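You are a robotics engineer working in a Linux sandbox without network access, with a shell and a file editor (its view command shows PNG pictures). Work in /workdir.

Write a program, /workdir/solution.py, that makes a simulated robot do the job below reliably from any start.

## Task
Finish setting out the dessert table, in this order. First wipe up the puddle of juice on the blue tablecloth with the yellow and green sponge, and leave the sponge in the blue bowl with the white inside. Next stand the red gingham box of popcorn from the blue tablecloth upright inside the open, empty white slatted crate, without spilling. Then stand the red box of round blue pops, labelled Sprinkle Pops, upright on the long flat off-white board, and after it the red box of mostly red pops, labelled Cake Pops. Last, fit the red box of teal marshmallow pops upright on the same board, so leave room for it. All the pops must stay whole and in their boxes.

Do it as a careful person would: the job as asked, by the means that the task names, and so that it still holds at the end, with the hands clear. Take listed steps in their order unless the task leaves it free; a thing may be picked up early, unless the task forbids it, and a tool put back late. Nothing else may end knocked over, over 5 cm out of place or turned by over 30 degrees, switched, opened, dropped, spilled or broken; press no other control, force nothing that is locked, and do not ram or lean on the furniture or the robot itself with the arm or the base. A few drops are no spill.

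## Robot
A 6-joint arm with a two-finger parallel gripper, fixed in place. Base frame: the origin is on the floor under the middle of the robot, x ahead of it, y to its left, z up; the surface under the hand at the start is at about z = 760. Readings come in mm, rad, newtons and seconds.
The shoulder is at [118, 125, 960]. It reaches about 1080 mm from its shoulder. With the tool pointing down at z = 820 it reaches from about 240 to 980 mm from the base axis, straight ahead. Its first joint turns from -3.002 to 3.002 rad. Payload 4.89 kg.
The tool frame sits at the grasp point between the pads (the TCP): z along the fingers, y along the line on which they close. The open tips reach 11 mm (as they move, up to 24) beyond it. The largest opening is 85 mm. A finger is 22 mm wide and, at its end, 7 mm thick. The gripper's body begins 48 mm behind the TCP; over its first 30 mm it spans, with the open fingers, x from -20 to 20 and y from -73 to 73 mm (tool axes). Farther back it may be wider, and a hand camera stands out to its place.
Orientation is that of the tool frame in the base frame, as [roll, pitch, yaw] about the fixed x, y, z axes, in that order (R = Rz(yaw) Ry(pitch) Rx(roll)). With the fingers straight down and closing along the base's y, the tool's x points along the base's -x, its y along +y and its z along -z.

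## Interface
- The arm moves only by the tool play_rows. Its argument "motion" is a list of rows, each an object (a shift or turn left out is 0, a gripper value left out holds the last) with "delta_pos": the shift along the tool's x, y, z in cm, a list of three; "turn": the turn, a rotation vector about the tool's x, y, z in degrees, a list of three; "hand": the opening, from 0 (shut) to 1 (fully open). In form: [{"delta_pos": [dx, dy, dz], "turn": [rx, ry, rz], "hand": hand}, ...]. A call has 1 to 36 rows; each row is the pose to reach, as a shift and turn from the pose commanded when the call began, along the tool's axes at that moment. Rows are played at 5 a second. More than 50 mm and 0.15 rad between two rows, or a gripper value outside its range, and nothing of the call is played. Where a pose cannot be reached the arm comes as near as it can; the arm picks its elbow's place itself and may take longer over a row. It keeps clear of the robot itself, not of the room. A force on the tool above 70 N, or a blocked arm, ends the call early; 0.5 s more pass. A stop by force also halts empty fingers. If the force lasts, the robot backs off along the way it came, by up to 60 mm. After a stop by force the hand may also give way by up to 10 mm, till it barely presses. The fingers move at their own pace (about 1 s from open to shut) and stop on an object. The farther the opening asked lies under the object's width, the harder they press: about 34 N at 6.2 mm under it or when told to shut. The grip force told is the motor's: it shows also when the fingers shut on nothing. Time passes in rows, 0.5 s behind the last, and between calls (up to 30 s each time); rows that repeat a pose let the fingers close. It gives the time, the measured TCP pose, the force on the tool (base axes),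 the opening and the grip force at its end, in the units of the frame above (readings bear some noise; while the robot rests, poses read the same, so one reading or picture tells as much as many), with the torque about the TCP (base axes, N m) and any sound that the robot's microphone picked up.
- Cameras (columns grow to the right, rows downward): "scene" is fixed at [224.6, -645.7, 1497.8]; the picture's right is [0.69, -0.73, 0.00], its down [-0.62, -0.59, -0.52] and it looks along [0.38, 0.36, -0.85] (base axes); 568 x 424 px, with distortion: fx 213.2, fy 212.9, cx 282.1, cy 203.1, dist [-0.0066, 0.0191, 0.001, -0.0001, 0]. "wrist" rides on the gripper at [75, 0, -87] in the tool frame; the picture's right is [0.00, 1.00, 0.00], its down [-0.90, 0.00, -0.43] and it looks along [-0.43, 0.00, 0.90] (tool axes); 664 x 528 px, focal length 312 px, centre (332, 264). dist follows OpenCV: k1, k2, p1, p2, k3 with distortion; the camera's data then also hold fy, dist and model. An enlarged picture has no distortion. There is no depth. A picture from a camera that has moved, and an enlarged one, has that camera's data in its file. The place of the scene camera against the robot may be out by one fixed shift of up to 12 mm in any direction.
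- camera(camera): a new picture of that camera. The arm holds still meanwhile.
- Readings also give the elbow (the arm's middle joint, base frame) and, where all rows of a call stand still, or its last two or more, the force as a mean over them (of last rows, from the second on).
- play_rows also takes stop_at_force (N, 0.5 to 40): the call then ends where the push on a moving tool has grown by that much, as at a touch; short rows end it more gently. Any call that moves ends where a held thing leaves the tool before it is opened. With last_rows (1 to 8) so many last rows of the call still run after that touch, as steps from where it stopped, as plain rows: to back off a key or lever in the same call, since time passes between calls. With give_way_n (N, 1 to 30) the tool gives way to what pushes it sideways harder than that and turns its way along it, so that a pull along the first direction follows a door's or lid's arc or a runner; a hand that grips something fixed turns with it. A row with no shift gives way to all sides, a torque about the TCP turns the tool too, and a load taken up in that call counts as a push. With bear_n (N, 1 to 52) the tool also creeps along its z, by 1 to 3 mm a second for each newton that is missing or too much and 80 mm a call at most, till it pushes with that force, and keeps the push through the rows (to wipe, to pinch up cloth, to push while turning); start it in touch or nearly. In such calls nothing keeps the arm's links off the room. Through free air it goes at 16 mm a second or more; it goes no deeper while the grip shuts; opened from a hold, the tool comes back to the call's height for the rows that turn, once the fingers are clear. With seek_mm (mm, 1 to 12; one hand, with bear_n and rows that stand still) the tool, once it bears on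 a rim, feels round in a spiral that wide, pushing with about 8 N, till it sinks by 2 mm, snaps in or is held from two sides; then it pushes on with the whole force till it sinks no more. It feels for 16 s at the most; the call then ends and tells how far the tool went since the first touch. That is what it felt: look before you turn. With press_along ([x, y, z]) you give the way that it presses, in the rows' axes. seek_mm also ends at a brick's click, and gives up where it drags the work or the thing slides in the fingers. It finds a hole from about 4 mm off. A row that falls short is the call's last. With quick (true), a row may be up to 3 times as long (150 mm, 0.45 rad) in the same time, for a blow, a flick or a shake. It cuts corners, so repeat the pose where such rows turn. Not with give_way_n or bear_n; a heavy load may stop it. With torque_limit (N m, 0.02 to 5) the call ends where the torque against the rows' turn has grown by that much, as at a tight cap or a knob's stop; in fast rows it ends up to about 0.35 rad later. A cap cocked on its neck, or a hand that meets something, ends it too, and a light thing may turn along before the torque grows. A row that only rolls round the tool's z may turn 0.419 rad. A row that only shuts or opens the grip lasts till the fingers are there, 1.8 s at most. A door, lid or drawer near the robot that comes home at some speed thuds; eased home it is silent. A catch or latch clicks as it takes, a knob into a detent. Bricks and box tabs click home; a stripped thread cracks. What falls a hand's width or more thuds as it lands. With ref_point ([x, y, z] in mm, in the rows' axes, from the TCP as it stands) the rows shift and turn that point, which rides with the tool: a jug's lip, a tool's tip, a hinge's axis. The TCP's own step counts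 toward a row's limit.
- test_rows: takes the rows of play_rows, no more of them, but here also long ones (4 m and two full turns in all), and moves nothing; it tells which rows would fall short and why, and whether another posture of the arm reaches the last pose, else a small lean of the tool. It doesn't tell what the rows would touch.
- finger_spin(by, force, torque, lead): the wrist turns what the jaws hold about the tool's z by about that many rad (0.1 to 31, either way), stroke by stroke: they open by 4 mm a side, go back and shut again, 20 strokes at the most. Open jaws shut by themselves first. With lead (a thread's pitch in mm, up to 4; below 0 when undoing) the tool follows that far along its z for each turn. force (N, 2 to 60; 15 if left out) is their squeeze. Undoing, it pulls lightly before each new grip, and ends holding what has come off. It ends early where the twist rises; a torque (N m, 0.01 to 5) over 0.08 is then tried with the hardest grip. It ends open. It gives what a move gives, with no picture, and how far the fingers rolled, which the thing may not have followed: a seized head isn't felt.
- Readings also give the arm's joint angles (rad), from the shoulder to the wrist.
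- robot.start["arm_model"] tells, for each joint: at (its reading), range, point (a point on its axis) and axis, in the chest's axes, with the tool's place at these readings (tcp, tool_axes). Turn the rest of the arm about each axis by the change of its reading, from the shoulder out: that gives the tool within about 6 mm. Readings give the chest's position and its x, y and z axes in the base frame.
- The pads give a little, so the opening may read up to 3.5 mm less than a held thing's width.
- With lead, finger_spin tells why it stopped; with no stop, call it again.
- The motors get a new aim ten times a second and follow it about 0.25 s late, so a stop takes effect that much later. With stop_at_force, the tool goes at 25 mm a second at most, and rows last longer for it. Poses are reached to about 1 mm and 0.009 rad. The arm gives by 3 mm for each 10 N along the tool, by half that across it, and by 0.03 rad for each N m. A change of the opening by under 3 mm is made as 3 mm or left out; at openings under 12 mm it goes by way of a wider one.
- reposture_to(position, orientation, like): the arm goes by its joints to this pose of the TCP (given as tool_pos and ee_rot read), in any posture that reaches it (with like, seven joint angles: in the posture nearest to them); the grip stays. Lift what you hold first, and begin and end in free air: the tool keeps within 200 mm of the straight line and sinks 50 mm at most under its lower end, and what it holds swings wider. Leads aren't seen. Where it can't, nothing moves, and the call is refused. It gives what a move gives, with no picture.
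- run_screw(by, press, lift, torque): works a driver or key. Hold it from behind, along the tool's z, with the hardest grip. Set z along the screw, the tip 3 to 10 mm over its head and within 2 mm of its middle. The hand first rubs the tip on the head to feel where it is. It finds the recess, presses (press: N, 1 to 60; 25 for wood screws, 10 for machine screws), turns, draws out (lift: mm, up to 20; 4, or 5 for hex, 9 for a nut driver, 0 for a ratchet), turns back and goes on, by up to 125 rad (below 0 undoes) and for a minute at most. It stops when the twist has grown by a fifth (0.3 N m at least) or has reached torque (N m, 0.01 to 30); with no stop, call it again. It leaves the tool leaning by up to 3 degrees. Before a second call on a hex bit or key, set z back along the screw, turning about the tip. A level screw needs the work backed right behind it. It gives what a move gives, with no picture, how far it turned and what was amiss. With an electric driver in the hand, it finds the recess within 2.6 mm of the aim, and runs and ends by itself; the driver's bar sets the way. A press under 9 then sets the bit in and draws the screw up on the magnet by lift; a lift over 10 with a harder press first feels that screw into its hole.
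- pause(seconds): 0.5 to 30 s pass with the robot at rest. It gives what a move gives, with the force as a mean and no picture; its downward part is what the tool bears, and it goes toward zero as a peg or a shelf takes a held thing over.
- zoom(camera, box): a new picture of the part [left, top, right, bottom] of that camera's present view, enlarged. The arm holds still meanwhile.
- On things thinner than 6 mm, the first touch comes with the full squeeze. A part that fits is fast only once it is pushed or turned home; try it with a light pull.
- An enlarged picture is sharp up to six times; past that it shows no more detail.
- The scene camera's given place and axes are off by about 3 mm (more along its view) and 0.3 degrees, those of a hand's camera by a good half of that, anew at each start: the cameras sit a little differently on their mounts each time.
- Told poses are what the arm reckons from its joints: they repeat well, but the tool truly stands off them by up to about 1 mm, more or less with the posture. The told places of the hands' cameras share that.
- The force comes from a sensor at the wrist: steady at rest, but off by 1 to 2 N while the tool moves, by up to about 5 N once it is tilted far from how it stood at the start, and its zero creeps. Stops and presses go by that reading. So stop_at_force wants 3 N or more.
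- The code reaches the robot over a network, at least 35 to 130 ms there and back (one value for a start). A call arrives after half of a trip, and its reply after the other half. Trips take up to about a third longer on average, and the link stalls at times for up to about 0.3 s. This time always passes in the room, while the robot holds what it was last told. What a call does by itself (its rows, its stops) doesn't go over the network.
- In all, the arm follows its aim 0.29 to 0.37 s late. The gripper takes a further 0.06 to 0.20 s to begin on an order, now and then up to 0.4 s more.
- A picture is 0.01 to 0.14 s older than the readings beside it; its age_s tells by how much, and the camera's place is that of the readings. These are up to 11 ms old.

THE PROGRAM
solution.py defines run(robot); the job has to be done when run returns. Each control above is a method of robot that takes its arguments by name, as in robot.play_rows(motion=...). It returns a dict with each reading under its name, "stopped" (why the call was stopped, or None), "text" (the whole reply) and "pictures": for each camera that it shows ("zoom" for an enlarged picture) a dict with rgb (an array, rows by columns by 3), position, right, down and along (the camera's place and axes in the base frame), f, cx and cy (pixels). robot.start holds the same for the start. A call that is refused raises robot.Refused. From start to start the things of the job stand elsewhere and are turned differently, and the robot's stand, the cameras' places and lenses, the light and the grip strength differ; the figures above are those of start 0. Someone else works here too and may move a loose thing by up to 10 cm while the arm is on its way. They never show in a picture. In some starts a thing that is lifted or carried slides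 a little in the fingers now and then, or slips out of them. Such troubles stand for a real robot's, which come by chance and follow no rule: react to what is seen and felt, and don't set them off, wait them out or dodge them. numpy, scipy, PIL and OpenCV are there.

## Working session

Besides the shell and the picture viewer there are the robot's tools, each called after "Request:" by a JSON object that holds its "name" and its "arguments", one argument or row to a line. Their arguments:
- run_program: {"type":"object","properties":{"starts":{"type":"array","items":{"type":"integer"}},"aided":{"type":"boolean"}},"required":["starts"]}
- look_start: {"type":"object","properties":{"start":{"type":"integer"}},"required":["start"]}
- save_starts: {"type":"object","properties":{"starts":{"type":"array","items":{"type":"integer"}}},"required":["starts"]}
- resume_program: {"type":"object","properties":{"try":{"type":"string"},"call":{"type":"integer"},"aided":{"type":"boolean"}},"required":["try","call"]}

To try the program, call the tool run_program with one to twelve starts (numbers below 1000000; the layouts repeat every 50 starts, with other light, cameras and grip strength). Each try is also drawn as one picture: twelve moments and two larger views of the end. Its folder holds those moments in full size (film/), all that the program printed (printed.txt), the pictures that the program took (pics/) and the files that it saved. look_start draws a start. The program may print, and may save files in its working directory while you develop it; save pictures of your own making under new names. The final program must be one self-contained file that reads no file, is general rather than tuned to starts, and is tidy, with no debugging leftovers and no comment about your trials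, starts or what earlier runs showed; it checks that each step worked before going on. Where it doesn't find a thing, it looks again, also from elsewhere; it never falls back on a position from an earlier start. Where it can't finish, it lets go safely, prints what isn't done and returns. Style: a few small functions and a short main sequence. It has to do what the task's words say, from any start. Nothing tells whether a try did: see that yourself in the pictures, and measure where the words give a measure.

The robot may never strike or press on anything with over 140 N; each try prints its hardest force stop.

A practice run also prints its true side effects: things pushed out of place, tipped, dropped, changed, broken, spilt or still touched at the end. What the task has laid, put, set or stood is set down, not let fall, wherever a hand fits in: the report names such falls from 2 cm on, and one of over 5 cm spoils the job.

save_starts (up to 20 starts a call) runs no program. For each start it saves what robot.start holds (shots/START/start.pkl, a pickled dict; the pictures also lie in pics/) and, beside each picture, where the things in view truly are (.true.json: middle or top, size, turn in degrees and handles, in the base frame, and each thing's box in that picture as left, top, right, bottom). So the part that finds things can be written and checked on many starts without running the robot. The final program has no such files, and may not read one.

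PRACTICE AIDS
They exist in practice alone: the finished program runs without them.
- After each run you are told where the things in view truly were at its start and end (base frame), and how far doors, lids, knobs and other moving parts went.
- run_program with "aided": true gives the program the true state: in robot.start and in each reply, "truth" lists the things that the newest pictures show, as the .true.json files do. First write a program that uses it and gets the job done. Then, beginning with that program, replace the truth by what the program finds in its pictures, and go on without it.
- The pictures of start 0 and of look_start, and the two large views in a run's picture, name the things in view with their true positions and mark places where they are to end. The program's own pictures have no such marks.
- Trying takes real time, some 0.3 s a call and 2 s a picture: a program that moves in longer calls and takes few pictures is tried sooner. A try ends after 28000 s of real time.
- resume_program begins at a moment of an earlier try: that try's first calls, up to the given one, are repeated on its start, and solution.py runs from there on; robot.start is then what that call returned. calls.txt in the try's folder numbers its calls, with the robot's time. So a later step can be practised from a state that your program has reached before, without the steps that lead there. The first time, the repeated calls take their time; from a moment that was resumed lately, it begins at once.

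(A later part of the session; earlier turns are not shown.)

Request:
{"name": "run_program", "arguments": {
  "starts": [100,102,104],
  "aided": true
}}

```text
start 100: the program ran to its end; ended at 126 s after 87 calls; force stops 0; side effects: sponge was laid on the spill, not wiped over it; picture: runs/011_start100/film.png
truly, at the start (base frame, mm): sponge middle [208.0, -293.0, 776.0]; gingham popcorn box middle [46.0, -457.0, 842.0], turned -52.0 degrees; right popcorn crate top [577.0, -832.0, 766.0], turned -157.0 degrees; sprinkle pop box middle [615.0, -403.0, 816.0], turned -135.0 degrees; long white board middle [839.0, -517.0, 764.0], turned -135.0 degrees; cake pop box middle [707.0, -240.0, 816.0], turned -135.0 degrees; marshmallow pop box middle [403.0, -403.0, 816.0], turned -135.0 degrees; marshmallow pop middle [407.0, -378.0, 864.0], turned -135.0 degrees; marshmallow pop middle [391.0, -395.0, 865.0], turned -135.0 degrees; marshmallow pop middle [420.0, -408.0, 866.0], turned -135.0 degrees; marshmallow pop middle [404.0, -425.0, 868.0], turned -135.0 degrees; marshmallow pop middle [436.0, -392.0, 862.0], turned -134.0 degrees; marshmallow pop middle [425.0, -362.0, 859.0], turned -136.0 degrees; marshmallow pop middle [388.0, -440.0, 865.0], turned -136.0 degrees; marshmallow pop middle [376.0, -411.0, 859.0], turned -134.0 degrees; marshmallow pop middle [359.0, -428.0, 864.0], turned -134.0 degrees
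truly, at the end (base frame, mm): sponge middle [208.0, -293.0, 776.0]; gingham popcorn box middle [46.0, -457.0, 842.0], turned -52.0 degrees; right popcorn crate top [577.0, -832.0, 766.0], turned -157.0 degrees; sprinkle pop box middle [616.0, -403.0, 816.0], turned -135.0 degrees; long white board middle [839.0, -517.0, 764.0], turned -135.0 degrees; cake pop box middle [707.0, -240.0, 816.0], turned -135.0 degrees; marshmallow pop box middle [404.0, -403.0, 816.0], turned -135.0 degrees; marshmallow pop middle [359.0, -427.0, 864.0], turned -134.0 degrees; marshmallow pop middle [388.0, -440.0, 865.0], turned -135.0 degrees; marshmallow pop middle [376.0, -410.0, 859.0], turned -135.0 degrees; marshmallow pop middle [404.0, -424.0, 868.0], turned -133.0 degrees; marshmallow pop middle [391.0, -394.0, 865.0], turned -134.0 degrees; striped menu card middle [335.0, -623.0, 799.0], turned -166.0 degrees; marshmallow pop middle [420.0, -408.0, 865.0], turned -135.0 degrees; marshmallow pop middle [408.0, -378.0, 864.0], turned -136.0 degrees; marshmallow pop middle [436.0, -391.0, 862.0], turned -134.0 degrees
shut 0.0 15.3
sprinkle [(69.5, 69.9, 1.0, 1.5), (68.5, 69.9, 2.0, 2.3), (67.5, 69.7, 3.0, 3.7), (66.5, 69.2, 7.3, 7.3)] [1.2, -0.1, -0.1] [-0.06, 0.02, 0.08]
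[1, 0, 1]/0 [1, 0, 0]/0 [0, 0, 0]/0 [1, 0, 0]/0 [1, 0, 0]/0 [1, 0, 0]/0 [1, 0, 0]/0 [1, 0, 0]/0 [0, 0, 0]/0 [1, 0, 0]/0 [1, 0, 0]/0 [0, 0, 1]/0 [1.4, -0.1, -2.3] [-0.09, 0.15, 0.11]
[0, 1, 0]/0 [0, 0, 0]/0 [1, 0, 0]/0 [1, 1, 1]/0 [1, 0, 0]/0 [0, 0, 1]/0 [1, 0, 1]/0 [1, 0, 0]/0
[0, 0, 0]/0 [1.5, 0.4, -2.4] 0.20000000000004547
STOP 78.4 [378.5, -427.7, 856.2] 70.7 stopped in row 1: the held thing left the tool; the commanded pose is now the measured one 
marshmallow [(69.5, 69.9, 0.0, 0.7), (68.5, 70.7, 1.0, 1.8), (67.5, 69.7, 3.6, 2.7), (66.5, 69.2, 7.5, 7.3)] [1.3, 0.6, 0.0] [-0.08, -0.01, 0.11]
[0, 0, -1]/0 [1, 0, -1]/0 [1, 0, 0]/0 [0, 0, 0]/0 [1, 0, 0]/0 [1, 0, -1]/0 [-1, -1, -4]/4 [-2, -1, -4]/4 [-1, -1, -5]/4 [-1, -1, -4]/4 [-1, -1, -4]/4 [-1, -2, -5]/4 [1.3, 0.4, -2.7] [-0.06, -0.01, 0.08]
[-1, -1, -4]/4 [-1, -1, -5]/4 [-1, -1, -4]/4 [-1, -1, -4]/4 [-1, -1, -4]/4 [-1, -1, -5]/4 [-1, -1, -4]/4 [-2, -1, -4]/4
[1, 0, -3]/0 [1.6, 0.7, 8.5] 2.5

start 102: the program ran to its end; ended at 132 s after 87 calls; force stops 0; side effects: sponge was laid on the spill, not wiped over it; picture: runs/011_start102/film.png
truly, at the start (base frame, mm): sponge middle [277.0, -317.0, 776.0]; spare bowl top [691.0, 128.0, 768.0], turned 140.0 degrees; gingham popcorn box middle [115.0, -542.0, 842.0], turned -148.0 degrees; sprinkle pop box middle [615.0, -403.0, 816.0], turned -135.0 degrees; long white board middle [839.0, -517.0, 764.0], turned -135.0 degrees; cake pop box middle [707.0, -240.0, 816.0], turned -135.0 degrees; marshmallow pop box middle [403.0, -403.0, 816.0], turned -135.0 degrees; serving bowl middle [691.0, 128.0, 810.0], turned 140.0 degrees; red cake pop middle [730.0, -197.0, 861.0], turned -136.0 degrees; red cake pop middle [700.0, -227.0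, 855.0], turned -135.0 degrees; red cake pop middle [747.0, -224.0, 862.0], turned -134.0 degrees
truly, at the end (base frame, mm): sponge middle [277.0, -317.0, 776.0]; spare bowl top [691.0, 128.0, 768.0], turned 140.0 degrees; gingham popcorn box middle [115.0, -542.0, 842.0], turned -148.0 degrees; sprinkle pop box middle [614.0, -403.0, 816.0], turned -135.0 degrees; long white board middle [839.0, -517.0, 764.0], turned -135.0 degrees; cake pop box middle [707.0, -240.0, 816.0], turned -135.0 degrees; marshmallow pop box middle [400.0, -405.0, 816.0], turned -135.0 degrees; marshmallow pop middle [356.0, -430.0, 864.0], turned -131.0 degrees; marshmallow pop middle [385.0, -442.0, 865.0], turned -132.0 degrees; marshmallow pop middle [373.0, -413.0, 859.0], turned -143.0 degrees; marshmallow pop middle [401.0, -427.0, 868.0], turned -131.0 degrees; marshmallow pop middle [388.0, -397.0, 865.0], turned -132.0 degrees; striped menu card middle [335.0, -623.0, 799.0], turned -166.0 degrees; marshmallow pop middle [417.0, -411.0, 865.0], turned -132.0 degrees; marshmallow pop middle [405.0, -381.0, 864.0], turned -134.0 degrees; marshmallow pop middle [433.0, -394.0, 862.0], turned -134.0 degrees
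shut 0.0 31.9
sprinkle [(69.5, 70.3, 0.4, 0.1), (68.5, 69.6, 4.4, 4.4), (67.5, 69.3, 6.6, 6.9), (66.5, 69.3, 7.7, 8.2)] [0.0, -0.2, 1.8] [-0.09, 0.05, 0.01]
[0, 0, 0]/0 [0, 0, 0]/0 [0, 0, -1]/0 [0, 1, -1]/0 [0, 0, -2]/0 [1, 1, -1]/0 [0, 1, -2]/0 [1, 0, 0]/0 [0, 0, -1]/0 [0, 1, -1]/0 [1, 0, -1]/0 [0, 1, -1]/0 [-0.2, 0.4, -2.4] [-0.08, 0.02, -0.06]
[0, 0, -1]/0 [0, 0, -1]/0 [-1, -2, -4]/4 [-2, -2, -4]/4 [-1, -2, -3]/4 [-1, -1, -4]/4 [-1, -2, -4]/4 [-1, -1, -4]/4
[0, 0, -2]/0 [-0.5, -0.5, 5.2] 2.1000000000000227
marshmallow [(69.5, 70.0, 0.6, 0.7), (68.5, 69.6, 2.4, 2.6), (67.5, 69.3, 6.6, 6.5), (66.5, 69.3, 7.9, 7.6)] [0.0, -0.6, 1.2] [-0.06, 0.02, 0.04]
[0, 0, 1]/0 [-4, -4, -16]/4 [-4, -4, -15]/4 [-4, -5, -16]/4 [-4, -4, -16]/4 [-5, -4, -16]/4 [-4, -4, -16]/4 [-5, -4, -15]/4 [-4, -5, -16]/4 [-5, -4, -16]/4 [-4, -4, -16]/4 [-4, -4, -16]/4 [0.3, -0.1, -1.5] [-0.09, 0.09, 0.02]
[-4, -4, -16]/4 [-5, -4, -16]/4 [-4, -4, -16]/4 [-5, -4, -16]/4 [-5, -4, -16]/4 [-5, -4, -16]/4 [-5, -4, -16]/4 [-5, -4, -16]/4
[-3, -2, -3]/0 [0.0, -2.5, 9.8] 2.6000000000000227

start 104: the program ran to its end; ended at 117 s after 87 calls; force stops 1, the hardest at 73 N; side effects: sprinkle pop box tipped; mallow box broken; mallow pop broken; sprinkle pop box was dropped, not set down; sponge was laid on the spill, not wiped over it; picture: runs/011_start104/film.png
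truly, at the start (base frame, mm): sponge middle [415.0, -238.0, 776.0]; spare bowl top [721.0, 28.0, 768.0], turned -135.0 degrees; gingham popcorn box middle [290.0, -342.0, 842.0], turned -123.0 degrees; sprinkle pop box middle [651.0, -438.0, 816.0], turned -135.0 degrees; long white board middle [874.0, -553.0, 764.0], turned -135.0 degrees; cake pop box middle [743.0, -276.0, 816.0], turned -135.0 degrees; marshmallow pop box middle [439.0, -438.0, 816.0], turned -135.0 degrees; marshmallow pop middle [460.0, -397.0, 859.0], turned -136.0 degrees; marshmallow pop middle [443.0, -414.0, 864.0], turned -135.0 degrees; marshmallow pop middle [472.0, -427.0, 862.0], turned -134.0 degrees; marshmallow pop middle [455.0, -444.0, 866.0], turned -135.0 degrees; marshmallow pop middle [426.0, -430.0, 865.0], turned -135.0 degrees; marshmallow pop middle [439.0, -460.0, 868.0], turned -135.0 degrees; blue sprinkle cake pop middle [621.0, -448.0, 864.0], turned -134.0 degrees; marshmallow pop middle [411.0, -446.0, 859.0], turned -134.0 degrees; chocolate cake pop middle [644.0, -425.0, 860.0], turned -135.0 degrees
truly, at the end (base frame, mm): sponge middle [415.0, -238.0, 776.0]; spare bowl top [721.0, 28.0, 768.0], turned -135.0 degrees; gingham popcorn box middle [290.0, -342.0, 842.0], turned -123.0 degrees; sprinkle pop box middle [563.0, -458.0, 796.0], turned -166.0 degrees; long white board middle [874.0, -553.0, 764.0], turned -135.0 degrees; cake pop box middle [743.0, -276.0, 816.0], turned -135.0 degrees; marshmallow pop box middle [404.0, -467.0, 812.0], turned -138.0 degrees; marshmallow pop middle [356.0, -494.0, 854.0], turned -153.0 degrees; marshmallow pop middle [387.0, -508.0, 856.0], turned 149.0 degrees; marshmallow pop middle [405.0, -493.0,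 859.0], turned -98.0 degrees; marshmallow pop middle [375.0, -476.0, 851.0], turned -122.0 degrees; marshmallow pop middle [392.0, -459.0, 857.0], turned -114.0 degrees; marshmallow pop middle [423.0, -475.0, 853.0], turned -159.0 degrees; marshmallow pop middle [411.0, -441.0, 856.0], turned -146.0 degrees; marshmallow pop middle [442.0, -457.0, 853.0], turned -140.0 degrees; marshmallow pop middle [431.0, -425.0, 850.0], turned -138.0 degrees
shut 0.0 23.0
sprinkle [(69.5, 70.1, 1.3, 0.8), (68.5, 69.8, 2.6, 2.0), (67.5, 69.8, 4.9, 4.9), (66.5, 69.1, 7.3, 7.6)] [-2.0, -0.5, 0.4] [0.05, -0.17, -0.17]
STOP 34.9 [628.3, -460.9, 926.6] 66.7 stopped in row 3: the held thing left the tool; the commanded pose is now the measured one 
[1, 0, 0]/0 [0, 0, 0]/0 [0, 1, -1]/0 [0, 1, 0]/0 [1, 0, -1]/0 [1, 1, 0]/0 [-87, 14, -49]/121 [-88, -20, -99]/90 [-87, -20, -109]/90 [-88, -19, -120]/90 [-87, -19, -130]/90 [-88, -20, -140]/90 [-1.5, -0.4, -0.7] [0.11, -0.17, -0.15]
[-68, -39, -140]/90 [-48, -59, -140]/90 [-28, -79, -140]/90 [-8, -99, -140]/90 [-28, -80, -140]/90 [-48, -59, -139]/90 [-68, -39, -140]/90 [-87, -19, -140]/90
[-88, -20, -20]/90 [-2.2, -0.2, 0.1] 0.0
MOVED 61.4  sprinkle [-88. -20.   0.] 31
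marshmallow [(69.5, 70.1, 1.7, 1.2), (68.5, 69.8, 2.3, 2.2), (67.5, 69.8, 3.8, 5.0), (66.5, 69.1, 7.9, 8.0)] [-3.1, -0.3, -0.3] [0.08, -0.2, -0.33]
STOP 91.2 [411.4, -463.2, 926.8] 66.7 stopped in row 3: the held thing left the tool; the commanded pose is now the measured one 
[0, 0, -1]/0 [0, 0, -1]/0 [-1, 0, 0]/0 [0, 0, 0]/0 [0, 0, 0]/0 [0, 0, -1]/0 [-10, -13, -60]/13 [-16, -15, -67]/17 [-17, -15, -77]/18 [-19, -17, -88]/16 [-29, -31, -111]/0 [-29, -31, -121]/0 [-2.7, 0.5, -1.1] [0.09, -0.21, -0.39]
[-8, -50, -121]/0 [11, -71, -121]/0 [31, -90, -120]/0 [51, -111, -121]/0 [31, -91, -120]/0 [12, -71, -121]/0 [-8, -51, -121]/0 [-28, -31, -121]/0
STOP 111.0 [413.9, -470.3, 918.7] 66.3 stopped in row 5: the force on the tool passed its limit at 73 N (the readings are from after the stop); the commanded pose is now the measured one 
[-34, -20, -67]/3 [-2.1, 0.2, 7.3] 63.700000000000045
MOVED 116.4  marshmallow [-32. -29.  -5.] 4
```

```bash
cd /workdir; ls; wc -l *.py; cat base.py
```

```text
__pycache__
base.py
exp1.py
kin.py
pics
plan.py
runs
shots
solution.py
start0
static.npy
t_list.py
t_mont.py
t_ortho.py
t_plan.py
tl.py
v
   58 base.py
   81 exp1.py
   52 kin.py
  106 plan.py
   56 solution.py
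   14 t_list.py
   13 t_mont.py
   28 t_ortho.py
   50 t_plan.py
   22 tl.py
  480 total
import numpy as np, cv2, pickle
from scipy.spatial.transform import Rotation
TABLE=760.
def frame(position, rotation):
    m=np.eye(4); m[:3,:3]=rotation; m[:3,3]=position; return m
def upright(position, yaw): return frame(position, Rotation.from_euler('z',yaw,degrees=True).as_matrix())
def tool(position, heading, lean=0.):
    return frame(position, Rotation.from_euler('yz',[-lean,heading],degrees=True).as_matrix()@np.diag([-1.,1,-1]))
def shifted(p,d):
    q=p.copy(); q[:3,3]+=d; return q
def blend(a,b,t):
    w=Rotation.from_matrix(a[:3,:3].T@b[:3,:3]).as_rotvec()
    return frame(a[:3,3]+(b[:3,3]-a[:3,3])*t, a[:3,:3]@Rotation.from_rotvec(w*t).as_matrix())
def span(a,b):
    return np.linalg.norm(a[:3,3]-b[:3,3]), Rotation.from_matrix(a[:3,:3].T@b[:3,:3]).magnitude()
def polar(r,az,z): return np.array([60+r*np.cos(np.radians(az)),r*np.sin(np.radians(az)),z])
class Arm:
    def __init__(s,robot,log=False):
        s.robot=robot; s.reading=robot.start; s.aim=s.pose; s.log=log; s.truth={}; s.n=0; global LOG; LOG=open('log.txt','w') if log else None
        s.note(robot.start)
    def note(s,r):
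        t=r.get('truth',[])
        if isinstance(t,dict): t=t.get('things',[])
        for x in t: s.truth[x['name']]=x
    @property
    def pose(s): return frame(s.reading['tool_pos'],Rotation.from_euler('xyz',s.reading['ee_rot']).as_matrix())
    def play(s,poses,hand=None,**kw):
        inv=np.linalg.inv(s.aim); rows=[]
        for p in poses:
            d=inv@p; row=dict(delta_pos=(d[:3,3]/10).tolist(),turn=Rotation.from_matrix(d[:3,:3]).as_rotvec(degrees=True).tolist())
            if hand is not None: row['hand']=float(np.clip(hand/85,0,1))
            rows.append(row)
        r=s.reading=s.robot.play_rows(motion=rows,**kw)
        e=np.linalg.inv(poses[-1])@s.pose
        if s.log: print('t%.1f'%r['time'],'to',np.round(poses[-1][:3,3]),'err',np.round(s.pose[:3,3]-poses[-1][:3,3],1),np.round(Rotation.from_matrix(e[:3,:3]).as_rotvec(),3),'F',r['ft_force'],'T',r['torque'],'w',r['gripper_width'],r['gripper_force'],r['stopped'],{k:v for k,v in r.items() if 'sound' in k or 'hear' in k},file=LOG,flush=True)
        s.aim=s.pose
        if r['stopped'] and 'as much as was asked' not in r['stopped']: print('STOP',r['time'],r['tool_pos'],r['gripper_width'],r['stopped'],r['text'][-200:] if 'sound' in r['text'] else '')
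        return r
    def move(s,*way,speed=180,**kw):
        way=[s.aim]+list(way)
        cost=np.array([max(d/speed,a/(speed/400),1e-4) for d,a in (span(a,b) for a,b in zip(way,way[1:]))])
        ends=np.r_[0,np.cumsum(cost)]; calls=int(np.ceil(ends[-1]/6))
        for c in range(calls):
            n=int(np.ceil(ends[-1]/calls*5))+2
            v=np.minimum(np.minimum(np.arange(1,n+1),np.arange(n,0,-1)),3.); t=(c+np.cumsum(v)/v.sum())*ends[-1]/calls
            k=np.clip(np.searchsorted(ends,t)-1,0,len(cost)-1)
            r=s.play([blend(way[i],way[i+1],min(1,(x-ends[i])/cost[i])) for i,x in zip(k,t)],**kw)
            if r['stopped']: return False
        return True
    def look(s,cam='wrist'):
        r=s.robot.camera(camera=cam); s.note(r)
        if s.log: pickle.dump(dict(pic=r['pictures'][cam],truth=dict(s.truth),fresh=[t['name'] for t in r.get('truth',[])],pose=s.pose,width=s.reading['gripper_width'],held=getattr(s,'held',None),tag=getattr(s,'tag','')),open(f'd{s.n:03d}.pkl','wb')); s.n+=1
        return r['pictures'][cam]
    def zoom(s,cam,box):
        return s.robot.zoom(camera=cam,box=[int(b) for b in box])['pictures']['zoom']
def project(c,P):
    d=np.asarray(P,float)-c['position']; z=d@c['along']
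    return np.stack([c['cx']+c['f']*(d@c['right'])/z, c['cy']+c['f']*(d@c['down'])/z],-1)
```

```bash
cd /workdir; cat kin.py; cat plan.py
```

```text
from base import *
from collections import namedtuple
Kind=namedtuple('Kind','size heads radius')
KINDS={
 'sponge':Kind((90,60,32),[],0),
 'popcorn':Kind((106,61,165),[],0),
 'sprinkle':Kind((106,70,112),[(-34,23,153),(11,21,142),(-19,-29,172),(23,-28,173),(66,-28,178)],19),
 'cake':Kind((111,70,112),[(6,20,133),(69,20,149),(-42,-22,152),(6,-21,151),(54,-21,151)],19),
 'marshmallow':Kind((111,70,112),[(-67,18,155),(-35,18,145),(-6,18,157),(28,18,156),(61,18,145),(-53,-20,158),(-21,-20,163),(13,-20,158),(44,-20,151)],18),
}
def spheres(lo,hi,r):
    ax=[np.linspace(a+r,b-r,max(1,int(np.ceil((b-a-2*r)/max(1.3*r,12)))+1)) if b-a>2*r else [(a+b)/2] for a,b in zip(lo,hi)]
    g=np.stack(np.meshgrid(*ax),-1).reshape(-1,3); return np.c_[g,np.full(len(g),r)]
def hand_spheres():
    parts=[((-11,42,-26),(11,52,15),5),((-18,40,-48),(18,68,-24),12),((-20,-73,-90),(20,73,-48),12),((-57,-15,-115),(-35,15,-77),8),((-38,-38,-170),(38,38,-80),38),((-30,-38,-110),(37,38,-84),12),((35,-8,-125),(70,8,-100),8),((62,-15,-116),(98,15,-80),15)]
    s=[spheres(*p) for p in parts]
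    return np.vstack(s+[x*[1,-1,1,1] for x in s[:2]])
HAND=hand_spheres()
class Kin:
    def __init__(s,start):
        m=start['arm_model']; P=np.array(m['point'])+start['chest position']; n=np.array(m['axis'][1]); z=np.array(m['tool_axes'][2])
        flat=lambda d:np.linalg.norm(d-(d@n)*n)
        s.base=P[0]; s.upper=flat(P[3]-P[1]); s.fore=flat(P[4]-P[3]); s.side=(P[5]-P[0])@n
        s.wrist=np.linalg.norm(np.cross(P[6]-P[5],z)); s.hand=(np.array(m['tcp'])+start['chest position']-P[5])@z
        s.range=np.delete(np.array(m['range']),2,0)
    def solve(s,T):
        x,z,p=T[:,:3,0],T[:,:3,2],T[:,:3,3]; up=np.array([0,0,1.])
        dot=lambda a,b:(a*b).sum(-1)
        c=p-s.hand*z-s.base
        q1=np.arctan2(c[:,1],c[:,0])-np.arcsin(np.minimum(1,s.side/np.hypot(c[:,0],c[:,1])))
        e=np.c_[np.cos(q1),np.sin(q1),0*q1]; n=np.cross(up,e)
        w=np.cross(z,n); w/=np.linalg.norm(w,axis=1)[:,None]
        f=c-s.wrist*w-s.side*n; r,h=dot(f,e),f[:,2]; d=np.hypot(r,h)
        q3=np.arccos(np.clip((d*d-s.upper**2-s.fore**2)/(2*s.upper*s.fore),-1,1))
        q2=np.arctan2(r,h)-np.arctan2(s.fore*np.sin(q3),s.upper+s.fore*np.cos(q3))
        q4=q2+q3+np.arctan2(w[:,2],dot(w,e))
        q5=np.arccos(dot(z,n)); q6=np.arctan2(dot(np.cross(-w,x),z),dot(-w,x))
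        q=np.c_[q1,q2,q3,q4,q5,q6]
        room=np.minimum((np.minimum(q-s.range[:,0],s.range[:,1]-q)*200).min(1),s.upper+s.fore-d)
        room=np.minimum(room,(np.abs(np.sin(q5))-0.25)*200)
        el=s.upper*(np.sin(q2)[:,None]*e+np.cos(q2)[:,None]*up)
        pts=[el+(f-el)*t for t in np.linspace(0,1,9)]+[f-15*n,f+60*n,f+s.side*n-15*w,c-50*w,c-15*z,c+35*z,c+80*z]
        rad=np.array([65,55,45,45,45,45,45,45,50,45,45,46,45,46,42,42])
        return q,room,np.stack(pts,1)+s.base,rad
if __name__=='__main__':
    k=Kin(pickle.load(open('shots/0/start.pkl','rb'))); print(vars(k))
    for p,rot,q in [([375.1,-303.8,1250.6],[3.136,1.049,0.78],[-0.6,-0.04,1.567,1.22,2.592,1.93]),([509.5,-226.9,1000.1],[-3.137,0.524,2.36],[-0.719,-0.098,2.274,2.698,1.607,0.056]),([374.4,-304.8,1250.4],[3.13,1.48,0.344],[-0.62,0.387,1.14,0.115,2.541,3.011])]:
        print(k.solve(frame(p,Rotation.from_euler('xyz',rot).as_matrix())[None])[0].round(3),q)
    for name,way in (('mast',[tool(polar(450,az,950),az,0) for az in (-94,-95.5,-98)]),('near',[tool(polar(r,-70,900),-70,40) for r in (420,411,400)]),('far',[tool(polar(r,-45,1040),-45,40) for r in (1020,1035,1040)]),('nearv',[tool(polar(r,-45,790),-45,0) for r in (280,268,260)])):
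        q,room,P,rad=k.solve(np.array(way)); print(name,q.round(2).tolist(),room.round()); 
        print('  mast',(np.hypot(P[...,0]+75,P[...,1]+169)-rad).min(1).round(),'base',(np.hypot(P[:,7:,0]-60,P[:,7:,1])-rad[7:]).min(1).round(), P[1,8].round())
    print(len(HAND))
from kin import *
import itertools
KINDS['marshmallow']=Kind((111,70,112),[(-67,20,155),(-32,19,145),(-2,20,157),(32,20,156),(67,19,145),(-52,-23,158),(-19,-24,163),(17,-22,158),(50,-21,151)],17)
KINDS['board']=Kind((370,116,9),[],0)
KINDS['crate']=Kind((395,154,133),[],0)
KINDS['bowl']=Kind((250,250,100),[],0)
POPS=('sprinkle','cake','marshmallow')
CELL=4.; ORIGIN=np.array([-400.,-1400.]); SHAPE=(480,680)
Solid=namedtuple('Solid','pose lo hi round pad')
def body(name,pose):
    k=KINDS[name]; l,w,h=k.size
    if name=='bowl': return [Solid(pose,(0,0,0),(0,0,h),l/2,0)]
    if name=='crate':
        a,b=l/2,w/2
        return [Solid(pose,(x0,y0,0),(x1,y1,h),0,0) for x0,y0,x1,y1 in((-a,-b,a,10-b),(-a,b-10,a,b),(-a,-b,14-a,b),(a-14,-b,a,b))]
    out=[Solid(pose,(-l/2,-w/2,0),(l/2,w/2,h),0,0)]
    if k.heads: out.append(Solid(pose,np.min(k.heads,0),np.max(k.heads,0),0,k.radius))
    return out
def distance(s,P):
    L=(P-s.pose[:3,3])@s.pose[:3,:3]
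    d=np.maximum(np.maximum(s.lo-L,L-s.hi),0)
    return np.hypot(np.maximum(np.hypot(d[...,0],d[...,1])-s.round,0),d[...,2])-s.pad
MAST=[Solid(upright((-75,-169,0),0),(0,0,0),(0,0,1350),20,0),Solid(upright((-75,-169,0),0),(0,0,1350),(0,0,1600),55,0)]
def cargo(name):
    k=KINDS[name]; l,w,h=k.size
    return np.vstack([spheres((-l/2,-w/2,0),(l/2,w/2,h),14)]+[[*p,k.radius] for p in k.heads])
def apply(T,P): return np.einsum('nij,mj->nmi',T[:,:3,:3],P[:,:3])+T[:,None,:3,3]
def between(way,step=25):
    out=[way[0]]
    for a,b in zip(way,way[1:]):
        d,t=span(a,b); n=int(np.ceil(max(d/step,t*250/step,1e-3)))
        out+=[blend(a,b,k/n) for k in range(1,n+1)]
    return np.array(out)
def back(p,d): return shifted(p,-d*p[:3,2])
def raised(p,z): return shifted(p,[0,0,max(0,z-p[2,3])])
class World:
    def __init__(s,kin): s.kin=kin; s.things={}; s.clutter=np.full(SHAPE,1e3)
    def clearance(s,T,skip=(),held=None,why=False):
        T=np.asarray(T)
        q,room,L,rad=s.kin.solve(T)
        if np.abs(np.diff(q[:,5])).max(initial=0)>1: return -100
        g={'joints':room.min()+15,'elbow':(2.75-q[:,2].max())*200+15}
        P=np.concatenate([L,apply(T,HAND)],1); r=np.r_[rad,HAND[:,3]]
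        g['table']=(P[...,2]-r-TABLE)[:,r>5].min()+10
        if held:
            C=cargo(held[0]); P=np.concatenate([P,apply(T@np.linalg.inv(held[1]),C)],1); r=np.r_[r,C[:,3]]
        g['mast']=min((distance(m,P)-r).min() for m in MAST)+10
        r=np.broadcast_to(r,P.shape[:2]); low=P[...,2]-r<TABLE+260; P,r=P[low],r[low]
        if len(P):
            ij=np.clip(((P[:,:2]-ORIGIN)/CELL+.5).astype(int),0,np.array(SHAPE)-1)
            g['clutter']=(np.hypot(s.clutter[ij[:,0],ij[:,1]],np.maximum(P[:,2]-TABLE-80,0))-r).min()
            for n,pose in s.things.items():
                if n not in skip and n!='board': g[n]=min((distance(b,P)-r).min() for b in body(n,pose))
        if why: k=min(g,key=g.get); return f'{k}:{g[k]:.0f}'
        return min(g.values())
    def swing(s,a,b):
        """poses from a to b round the base"""
        ends=[]
        for T,q in zip((a,b),s.kin.solve(np.array([a,b]))[0]):
            d=T[:3,3]-s.kin.base; az=np.degrees(np.arctan2(d[1],d[0]))
            head=np.degrees(np.arctan2(-T[0,1],T[1,1])); lean=np.degrees(np.arctan2(-T[2,0],-T[2,2]))
            head+=360*np.round((np.degrees(q[0]-q[5])-head)/360)
            ends.append(np.array([np.hypot(d[0],d[1]),az,T[2,3],head,lean]))
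        d=np.abs(ends[1]-ends[0]); n=int(max(d[0],d[1]*12,d[2],d[3]*4,d[4]*4)/30)+2
        return [a]+[tool(polar(*e[:3]),*e[3:]) for e in np.linspace(*ends,n)[1:-1]]+[b]
    def route(s,a,b,skip=(),held=None,rises=(0,50,100,160,220,290)):
        best=None
        for rise in rises:
            z=min(a[2,3],b[2,3])+rise; way=[a]+s.swing(raised(a,z),raised(b,z))+[b]
            c=s.clearance(between(way),skip,held); cost=risk(c-10)+rise/2000
            if best is None or cost<best[0]: best=cost,c,way
        return best
def risk(c): return np.exp(-max(c,-60)/12)
def grips(name):
    k=KINDS[name]; l,w,h=k.size; out=[]
    if name=='sponge': opts=[(0,45,30)]+[(a,45,30) for a in(-20,20)]
    elif name=='popcorn': opts=itertools.product((25,35,45),(25,32,40),(135,142))
    else: opts=itertools.product(range(45,85,5),(20,25,30),(70,80,90))
    for end in (0,180):
        best={}
        for lean,depth,height in (opts:=list(opts)):
            G=upright((0,0,0),end)@tool((depth-l/2,0,height),0,lean)
            P=apply(np.array([back(G,d) for d in(0,15,30,60)]),HAND); r=HAND[:,3]
            own=(distance(body(name,np.eye(4))[0],P)-r)[:,r>5].min()
            pops=min([(np.linalg.norm(P-p,axis=-1)-r-k.radius).min() for p in k.heads],default=50)
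            cost=risk(pops*2)+risk(own*3)*.5-depth/200
            if own>3 and pops>4 and cost<best.get(lean,(9,))[0]: best[lean]=cost,G,(end,lean,depth,height,round(own),round(pops))
        out+=best.values()
    return out
def plan(world,name,goals):
    pose=world.things[name]; opts=[]
    for cost,G,tag in grips(name):
        g=pose@G; c1=world.clearance([back(g,d) for d in(0,30,60,90,120)],[name])
        if c1<0: continue
        for k,goal in enumerate(goals):
            p=goal@G; c2=min(world.clearance([p,shifted(p,[0,0,25])],[name],(name,G)),world.clearance([back(p,d) for d in (30,60,90)],[name]))
            if c2>0: opts.append((cost+risk(c1)+risk(c2),G,g,p,k,tag,c1,c2))
    best=None
    for cost,G,g,p,k,tag,c1,c2 in sorted(opts,key=lambda o:o[0])[:8]:
        if best and cost>best[0]: break
        rc,c3,way=world.route(g,p,[name],(name,G),(35,70,110,160,190,220))
        if best is None or cost+rc<best[0]: best=cost+rc,G,way,k,tag,c1,c2,c3
    return best
def facing(pose,base):
    """pose turned so that its y points away from the base"""
    return pose if (pose[:3,3]-base)@pose[:3,1]>0 else pose@upright((0,0,0),180)
```

```bash
cd /workdir; cat exp1.py; cat solution.py; cat tl.py t_ortho.py t_mont.py
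```

```text
import sys; sys.path.insert(0,'/workdir')
from plan import *
from t_ortho import handmask
from tl import onz
from scipy import ndimage as ndi
NAMES={'sponge':'sponge','gingham popcorn box':'popcorn','sprinkle pop box':'sprinkle','cake pop box':'cake','marshmallow pop box':'marshmallow','long white board':'board','spare bowl':'bowl'}
def sync(a,w):
    for n,m in NAMES.items():
        if n not in a.truth: continue
        t=a.truth[n]; c=t.get('centre',t.get('top'))
        if m=='sponge':
            C=np.array(t['corners'])[:,:2]; d=max(C[1]-C[0],C[2]-C[1],key=np.linalg.norm); yaw=np.degrees(np.arctan2(d[1],d[0]))
        else: yaw=t['yaw']+180
        new=upright((c[0],c[1],t.get('foot_top_z',[760])[0]),yaw)
        if m in w.things and m!=a.held and span(new,w.things[m])[0]>7: print('MOVED',a.reading['time'],a.tag,m,np.round(new[:3,3]-w.things[m][:3,3]),round(np.degrees(span(new,w.things[m])[1])))
        w.things[m]=new
def show(a,m,G):
    a.look(); n=[k for k in NAMES if NAMES[k]==m][0]; t=a.truth[n]
    e=a.pose@np.linalg.inv(G)@[0,0,KINDS[m].size[2]/2,1]
    d=t['centre']-e[:3]
    if np.linalg.norm(d)>(9 if m=='sponge' else 4) or t.get('tilt',0)>1: print('  hand',a.reading['time'],m,np.round(d),t.get('tilt'),'z',round(a.pose[2,3]),a.reading['gripper_width'])
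def travel(a,w,to):
    c,cl,way=w.route(a.aim,to,rises=(0,60,120,200,280,350)); a.move(*way[1:],speed=220)
def pick(a,w,n,planner,close=0):
    for k in range(4):
        G,way=planner(); g=way[0]; old=w.things[n]
        a.tag='hover '+n; travel(a,w,back(g,120)); a.look(); sync(a,w)
        if span(old,w.things[n])[0]>5: continue
        a.tag='near '+n; a.move(back(g,55)); a.look(); sync(a,w)
        if span(old,w.things[n])[0]>5: a.move(back(g,120)); continue
        a.move(g,speed=50,stop_at_force=6)
        a.play([a.aim],hand=close); a.held=n; a.tag='held '+n; show(a,n,G)
        return G,way
def run(robot):
    a=Arm(robot,True); a.held=None; a.tag='survey'; w=World(Kin(robot.start)); sync(a,w)
    a.look('scene'); phi=a.truth['long white board']['yaw']+90
    for r_,l_,d in [(450,-5,x) for x in(-33,-5,23,50)]+[(740,5,x) for x in(35,12,-12,-30)]:
        a.move(tool(polar(r_,phi+d,1220),phi+d,l_),speed=250); x=a.look(); sync(a,w)
        if d==23: c=x
    B=w.things['board']; w.things['crate']=B@upright((-180-227.7,-(996.3-958.8),0),-22.5)
    X,Y=np.meshgrid(*[ORIGIN[k]+CELL*np.arange(SHAPE[k]) for k in(0,1)],indexing='ij')
    L=(np.stack([X,Y,X*0],-1)-B[:3,3])@B[:3,:3]
    w.clutter=ndi.map_coordinates(np.load('/workdir/static.npy'),[(958.8-L[...,1]-250)/3,(L[...,0]+227.7+900)/3],order=1,cval=500)
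    r,g,b=cv2.GaussianBlur(c['rgb'],(0,0),1).astype(float).transpose(2,0,1)
    m=(r>1.12*g)&(r<1.8*g)&(b>0.85*g)&(b<1.35*g)&~handmask(c); m=cv2.morphologyEx(m.astype(np.uint8),cv2.MORPH_OPEN,np.ones((9,9)))
    k,lab,st,cen=cv2.connectedComponentsWithStats(m); i=min(range(1,k),key=lambda i:np.linalg.norm((np.linalg.inv(B)@[*onz(c,*cen[i],760),1])[:2]-[0,510]))
    pud=onz(c,*cen[i],760)
    def spl():
        o=[]
        for cost,G,tag in grips('sponge'):
            g=w.things['sponge']@G; o.append((risk(w.clearance([back(g,d) for d in(0,60,120)],['sponge']))+abs(tag[1])/200+abs(w.kin.solve(g[None])[0][0,5])/100,G,g))
        _,G,g=min(o,key=lambda x:x[0]); return G,[g]
    G,way=pick(a,w,'sponge',spl,SQ)
    lean=np.degrees(np.arcsin(np.hypot(*G[:2,2])))*np.sign((G[:3,2]@-G[:3,0]*0+np.cross(G[:3,1],[0,0,1])@G[:3,2])); G0=tool((0,0,30),0,lean)
    at=lambda x,y,z:upright(pud,phi+90)@upright((x,y,z),0)@G0
    c,cl,way=w.route(a.aim,at(0,-55,15),['sponge'],('sponge',G0),(40,100,160,220)); a.move(*way[1:]); show(a,'sponge',G0)
    a.move(at(0,-55,-8),speed=15,stop_at_force=4); z=a.aim[2,3]-790
    for x in (-15,15):
        a.move(at(x,-55,z),at(x,55,z),at(x,-55,z),speed=80,bear_n=6); z=a.aim[2,3]-790
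    a.move(raised(a.aim,1000)); show(a,'sponge',G0); sync(a,w)
    bw=w.things['bowl'][:3,3]; hd=np.degrees(np.arctan2(bw[1],bw[0])); p=upright(bw,hd)@upright((0,0,8),0)@G0
    a.move(raised(p,1000)); a.look(); sync(a,w); a.move(shifted(p,[0,0,20])); a.move(shifted(p,[0,0,-10]),speed=15,stop_at_force=4)
    a.play([a.aim],hand=85); a.held=None; a.tag='after sponge'; a.move(raised(a.aim,1000)); a.look(); sync(a,w)
    slots=[-118,0,118]
    for n in ('popcorn',)+POPS:
        if n=='popcorn': spots=list(itertools.product((-90,0,90),(90,-90))); goals=[w.things['crate']@upright((x,0,6),t) for x,t in spots]
        else: spots=list(itertools.product(slots,(90,-90))); goals=[w.things['board']@upright((x,0,9),t) for x,t in spots]
        ch={}
        def pl():
            cost,G,way,k,tag,c1,c2,c3=plan(w,n,goals); ch['k']=k; return G,way
        G,way=pick(a,w,n,pl)
        a.move(way[1],speed=100); show(a,n,G)
        if a.reading['gripper_width']<50: return
        a.move(*way[2:-1],speed=130); show(a,n,G)
        if a.reading['gripper_width']<50: return
        a.move(shifted(way[-1],[0,0,15]),speed=80); show(a,n,G)
        a.move(shifted(way[-1],[0,0,-10]),speed=12,stop_at_force=4)
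        a.play([a.aim],hand=85); a.held=None; a.tag='after '+n; a.move(back(a.aim,100),speed=80); a.look(); w.things[n]=goals[ch['k']]; sync(a,w)
        if n!='popcorn': slots.remove(spots[ch['k']][0])
    a.tag='end'; travel(a,w,tool(polar(600,phi,1150),phi,15)); a.look()
SQ=40
import sys; sys.path.insert(0,'/workdir')
from plan import *
from t_ortho import handmask
from tl import onz
from scipy import ndimage as ndi
NAMES={'sponge':'sponge','gingham popcorn box':'popcorn','sprinkle pop box':'sprinkle','cake pop box':'cake','marshmallow pop box':'marshmallow','long white board':'board','spare bowl':'bowl'}
def sync(a,w):
    for n,m in NAMES.items():
        if n not in a.truth: continue
        t=a.truth[n]; c=t.get('centre',t.get('top'))
        if m=='sponge':
            C=np.array(t['corners'])[:,:2]; d=max(C[1]-C[0],C[2]-C[1],key=np.linalg.norm); yaw=np.degrees(np.arctan2(d[1],d[0]))
        else: yaw=t['yaw']+180
        new=upright((c[0],c[1],t.get('foot_top_z',[760])[0]),yaw)
        if m in w.things and m!=a.held and span(new,w.things[m])[0]>7: print('MOVED',a.reading['time'],a.tag,m,np.round(new[:3,3]-w.things[m][:3,3]),round(np.degrees(span(new,w.things[m])[1])))
        w.things[m]=new
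def show(a,m,G):
    a.look(); n=[k for k in NAMES if NAMES[k]==m][0]; t=a.truth[n]
    e=a.pose@np.linalg.inv(G)@[0,0,KINDS[m].size[2]/2,1]
    d=t['centre']-e[:3]
    if np.linalg.norm(d)>(9 if m=='sponge' else 4) or t.get('tilt',0)>1: print('  hand',a.reading['time'],m,np.round(d),t.get('tilt'),'z',round(a.pose[2,3]),a.reading['gripper_width'])
def travel(a,w,to):
    c,cl,way=w.route(a.aim,to,rises=(0,60,120,200,280,350)); a.move(*way[1:],speed=220)
def pick(a,w,n,planner,close=0):
    for k in range(4):
        G,way=planner(); g=way[0]; old=w.things[n]
        a.tag='hover '+n; travel(a,w,back(g,120)); a.look(); sync(a,w)
        if span(old,w.things[n])[0]>5: continue
        a.tag='near '+n; a.move(back(g,55)); a.look(); sync(a,w)
        if span(old,w.things[n])[0]>5: a.move(back(g,120)); continue
        a.move(g,speed=50,stop_at_force=6)
        a.play([a.aim],hand=close); a.held=n; a.tag='held '+n; show(a,n,G)
        return G,way

def state(a,m,G):
    n=[k for k in NAMES if NAMES[k]==m][0]; a.note(a.reading); t=a.truth[n]
    e=a.pose@np.linalg.inv(G)@[0,0,KINDS[m].size[2]/2,1]
    return f"{np.round(t['centre']-e[:3]).astype(int).tolist()}/{t.get('tilt')}"
def run(robot):
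    a=Arm(robot,True); a.held=None; a.tag=''; w=World(Kin(robot.start)); a.look('scene'); sync(a,w)
    a.play([a.aim],hand=0); print('shut',a.reading['gripper_width'],a.reading['gripper_force']); a.play([a.aim],hand=85)
    for n,lean,depth,height in (('sprinkle',50,21,97),('marshmallow',70,21,96)):
        G=tool((depth-KINDS[n].size[0]/2,0,height),0,lean); g=w.things[n]@G
        travel(a,w,back(g,120)); a.look(); a.move(back(g,50)); a.move(g,speed=50)
        out=[]
        for ask in (69.5,68.5,67.5,66.5):
            a.play([a.aim],hand=76); a.play([a.aim],hand=ask); r=a.reading; a.play([a.aim]*3); out.append((ask,r['gripper_width'],r['gripper_force'],a.reading['gripper_force']))
        print(n,out,a.reading['ft_force'],a.reading['torque'])
        out=[]
        for k in range(12):
            a.move(shifted(a.aim,[0,0,10]),speed=50); out.append(state(a,n,G))
        print(' '.join(out),a.reading['ft_force'],a.reading['torque']); out=[]
        for k in range(8):
            a.move(shifted(a.aim,np.array([-20,20,0])*(1 if k<4 else -1)),speed=100); out.append(state(a,n,G))
        print(' '.join(out)); a.look()
        a.move(shifted(g,[0,0,35])); a.move(g,speed=15,stop_at_force=15); print(state(a,n,G),a.reading['ft_force'],a.aim[2,3]-g[2,3]); a.play([a.aim],hand=85); a.move(back(a.aim,120)); a.look(); sync(a,w)
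import json,cv2,numpy as np,pickle
def load(p):
    p=p[:-4] if p.endswith('.png') else p
    d=json.load(open(p+'.json'))
    for k in('position','right','down','along'): d[k]=np.array(d[k],float)
    d['rgb']=cv2.imread(p+'.png')[:,:,::-1].copy(); return d
def ray(c,x,y):
    r=c['right']*(x-c['cx'])/c['f']+c['down']*(y-c['cy'])/c['f']+c['along']; return r/np.linalg.norm(r)
def onz(c,x,y,z):
    r=ray(c,x,y); return c['position']+r*(z-c['position'][2])/r[2]
def tri(*obs):
    A=np.zeros((3,3));b=np.zeros(3)
    for c,x,y in obs:
        r=ray(c,x,y);M=np.eye(3)-np.outer(r,r);A+=M;b+=M@c['position']
    return np.linalg.solve(A,b)
def uv(p): return np.round([(p[0]-p[1])/2**.5,(p[0]+p[1])/2**.5,p[2]],1)
def truth(i):
    T={}
    for c in ('scene','wrist'):
        for t in json.load(open(f'shots/{i}/pics/000_{c}.true.json'))['things']:
            T.setdefault(t['name'],t)
    return T
from tl import *
from base import project
import glob,sys
def handmask(c):
    h,w=c['rgb'].shape[:2]
    m=np.zeros((h,w),np.uint8)
    poly=np.array([(-400,120),(-260,125),(-215,120),(-185,100),(-135,38),(-100,38),(-98,105),(-140,175),(-125,215),(-85,188),(0,188)])/312
    poly=np.vstack([poly,poly[::-1]*[-1,1],[(3,3),(-3,3)]])
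    cv2.fillPoly(m,[np.int32(poly*c['f']+[c['cx'],c['cy']])],1); return m>0
def cloth(rgb):
    r,g,b=cv2.GaussianBlur(rgb,(0,0),0.8).astype(float).transpose(2,0,1)+4
    return (r<0.45*b)&(g<0.75*b)&(g>r*1.2)
if __name__=='__main__':
    ims=[]
    for run in sys.argv[1:]:
        cs=[load(p) for p in sorted(glob.glob(f'runs/{run}/pics/*wrist.png'))[1:]]
        U,V=np.meshgrid(np.arange(250,1300,3.),np.arange(800,-700,-3.))
        P=np.stack([(U+V)/2**.5,(V-U)/2**.5,U*0+760],-1)
        n=0;k=0;best=np.full(U.shape,1e9);im=np.zeros(U.shape+(3,),np.uint8)
        for c in cs:
            u=project(c,P).astype(np.float32)
            ok=cv2.remap((~handmask(c)).astype(np.uint8),u,None,cv2.INTER_NEAREST)>0
            ok&=(P-c['position'])@c['along']>0
            cl=cv2.remap(cloth(c['rgb']).astype(np.uint8),u,None,cv2.INTER_NEAREST)>0
            n=n+ok;k=k+(ok&cl)
            d=np.linalg.norm(P-c['position'],axis=-1); s=ok&(d<best); best[s]=d[s]; im[s]=cv2.remap(c['rgb'],u,None,cv2.INTER_LINEAR)[s]
        ims+=[im[:,:,::-1],np.dstack([np.where(n>0,np.where(k>0,255,0),100)]*3).astype(np.uint8)]
    cv2.imwrite('v/a.png',cv2.resize(np.hstack(ims),None,fx=1.4,fy=1.4))
import sys,cv2,numpy as np
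def mont(paths,out,cols=3,scale=1.0):
    ims=[cv2.imread(p) for p in paths]
    ims=[cv2.resize(i,None,fx=scale,fy=scale,interpolation=cv2.INTER_AREA if scale<1 else cv2.INTER_CUBIC) for i in ims]
    h=max(i.shape[0] for i in ims); w=max(i.shape[1] for i in ims)
    rows=(len(ims)+cols-1)//cols
    M=np.zeros((rows*h,cols*w,3),np.uint8)
    for k,i in enumerate(ims):
        r,c=divmod(k,cols); M[r*h:r*h+i.shape[0],c*w:c*w+i.shape[1]]=i
        cv2.putText(M,'/'.join(paths[k].split('/')[-3::2]),(c*w+3,r*h+14),0,0.45,(0,255,255),1)
    cv2.imwrite(out,M)
if __name__=='__main__':
    mont(sys.argv[4:],sys.argv[1],int(sys.argv[2]),float(sys.argv[3]))
```

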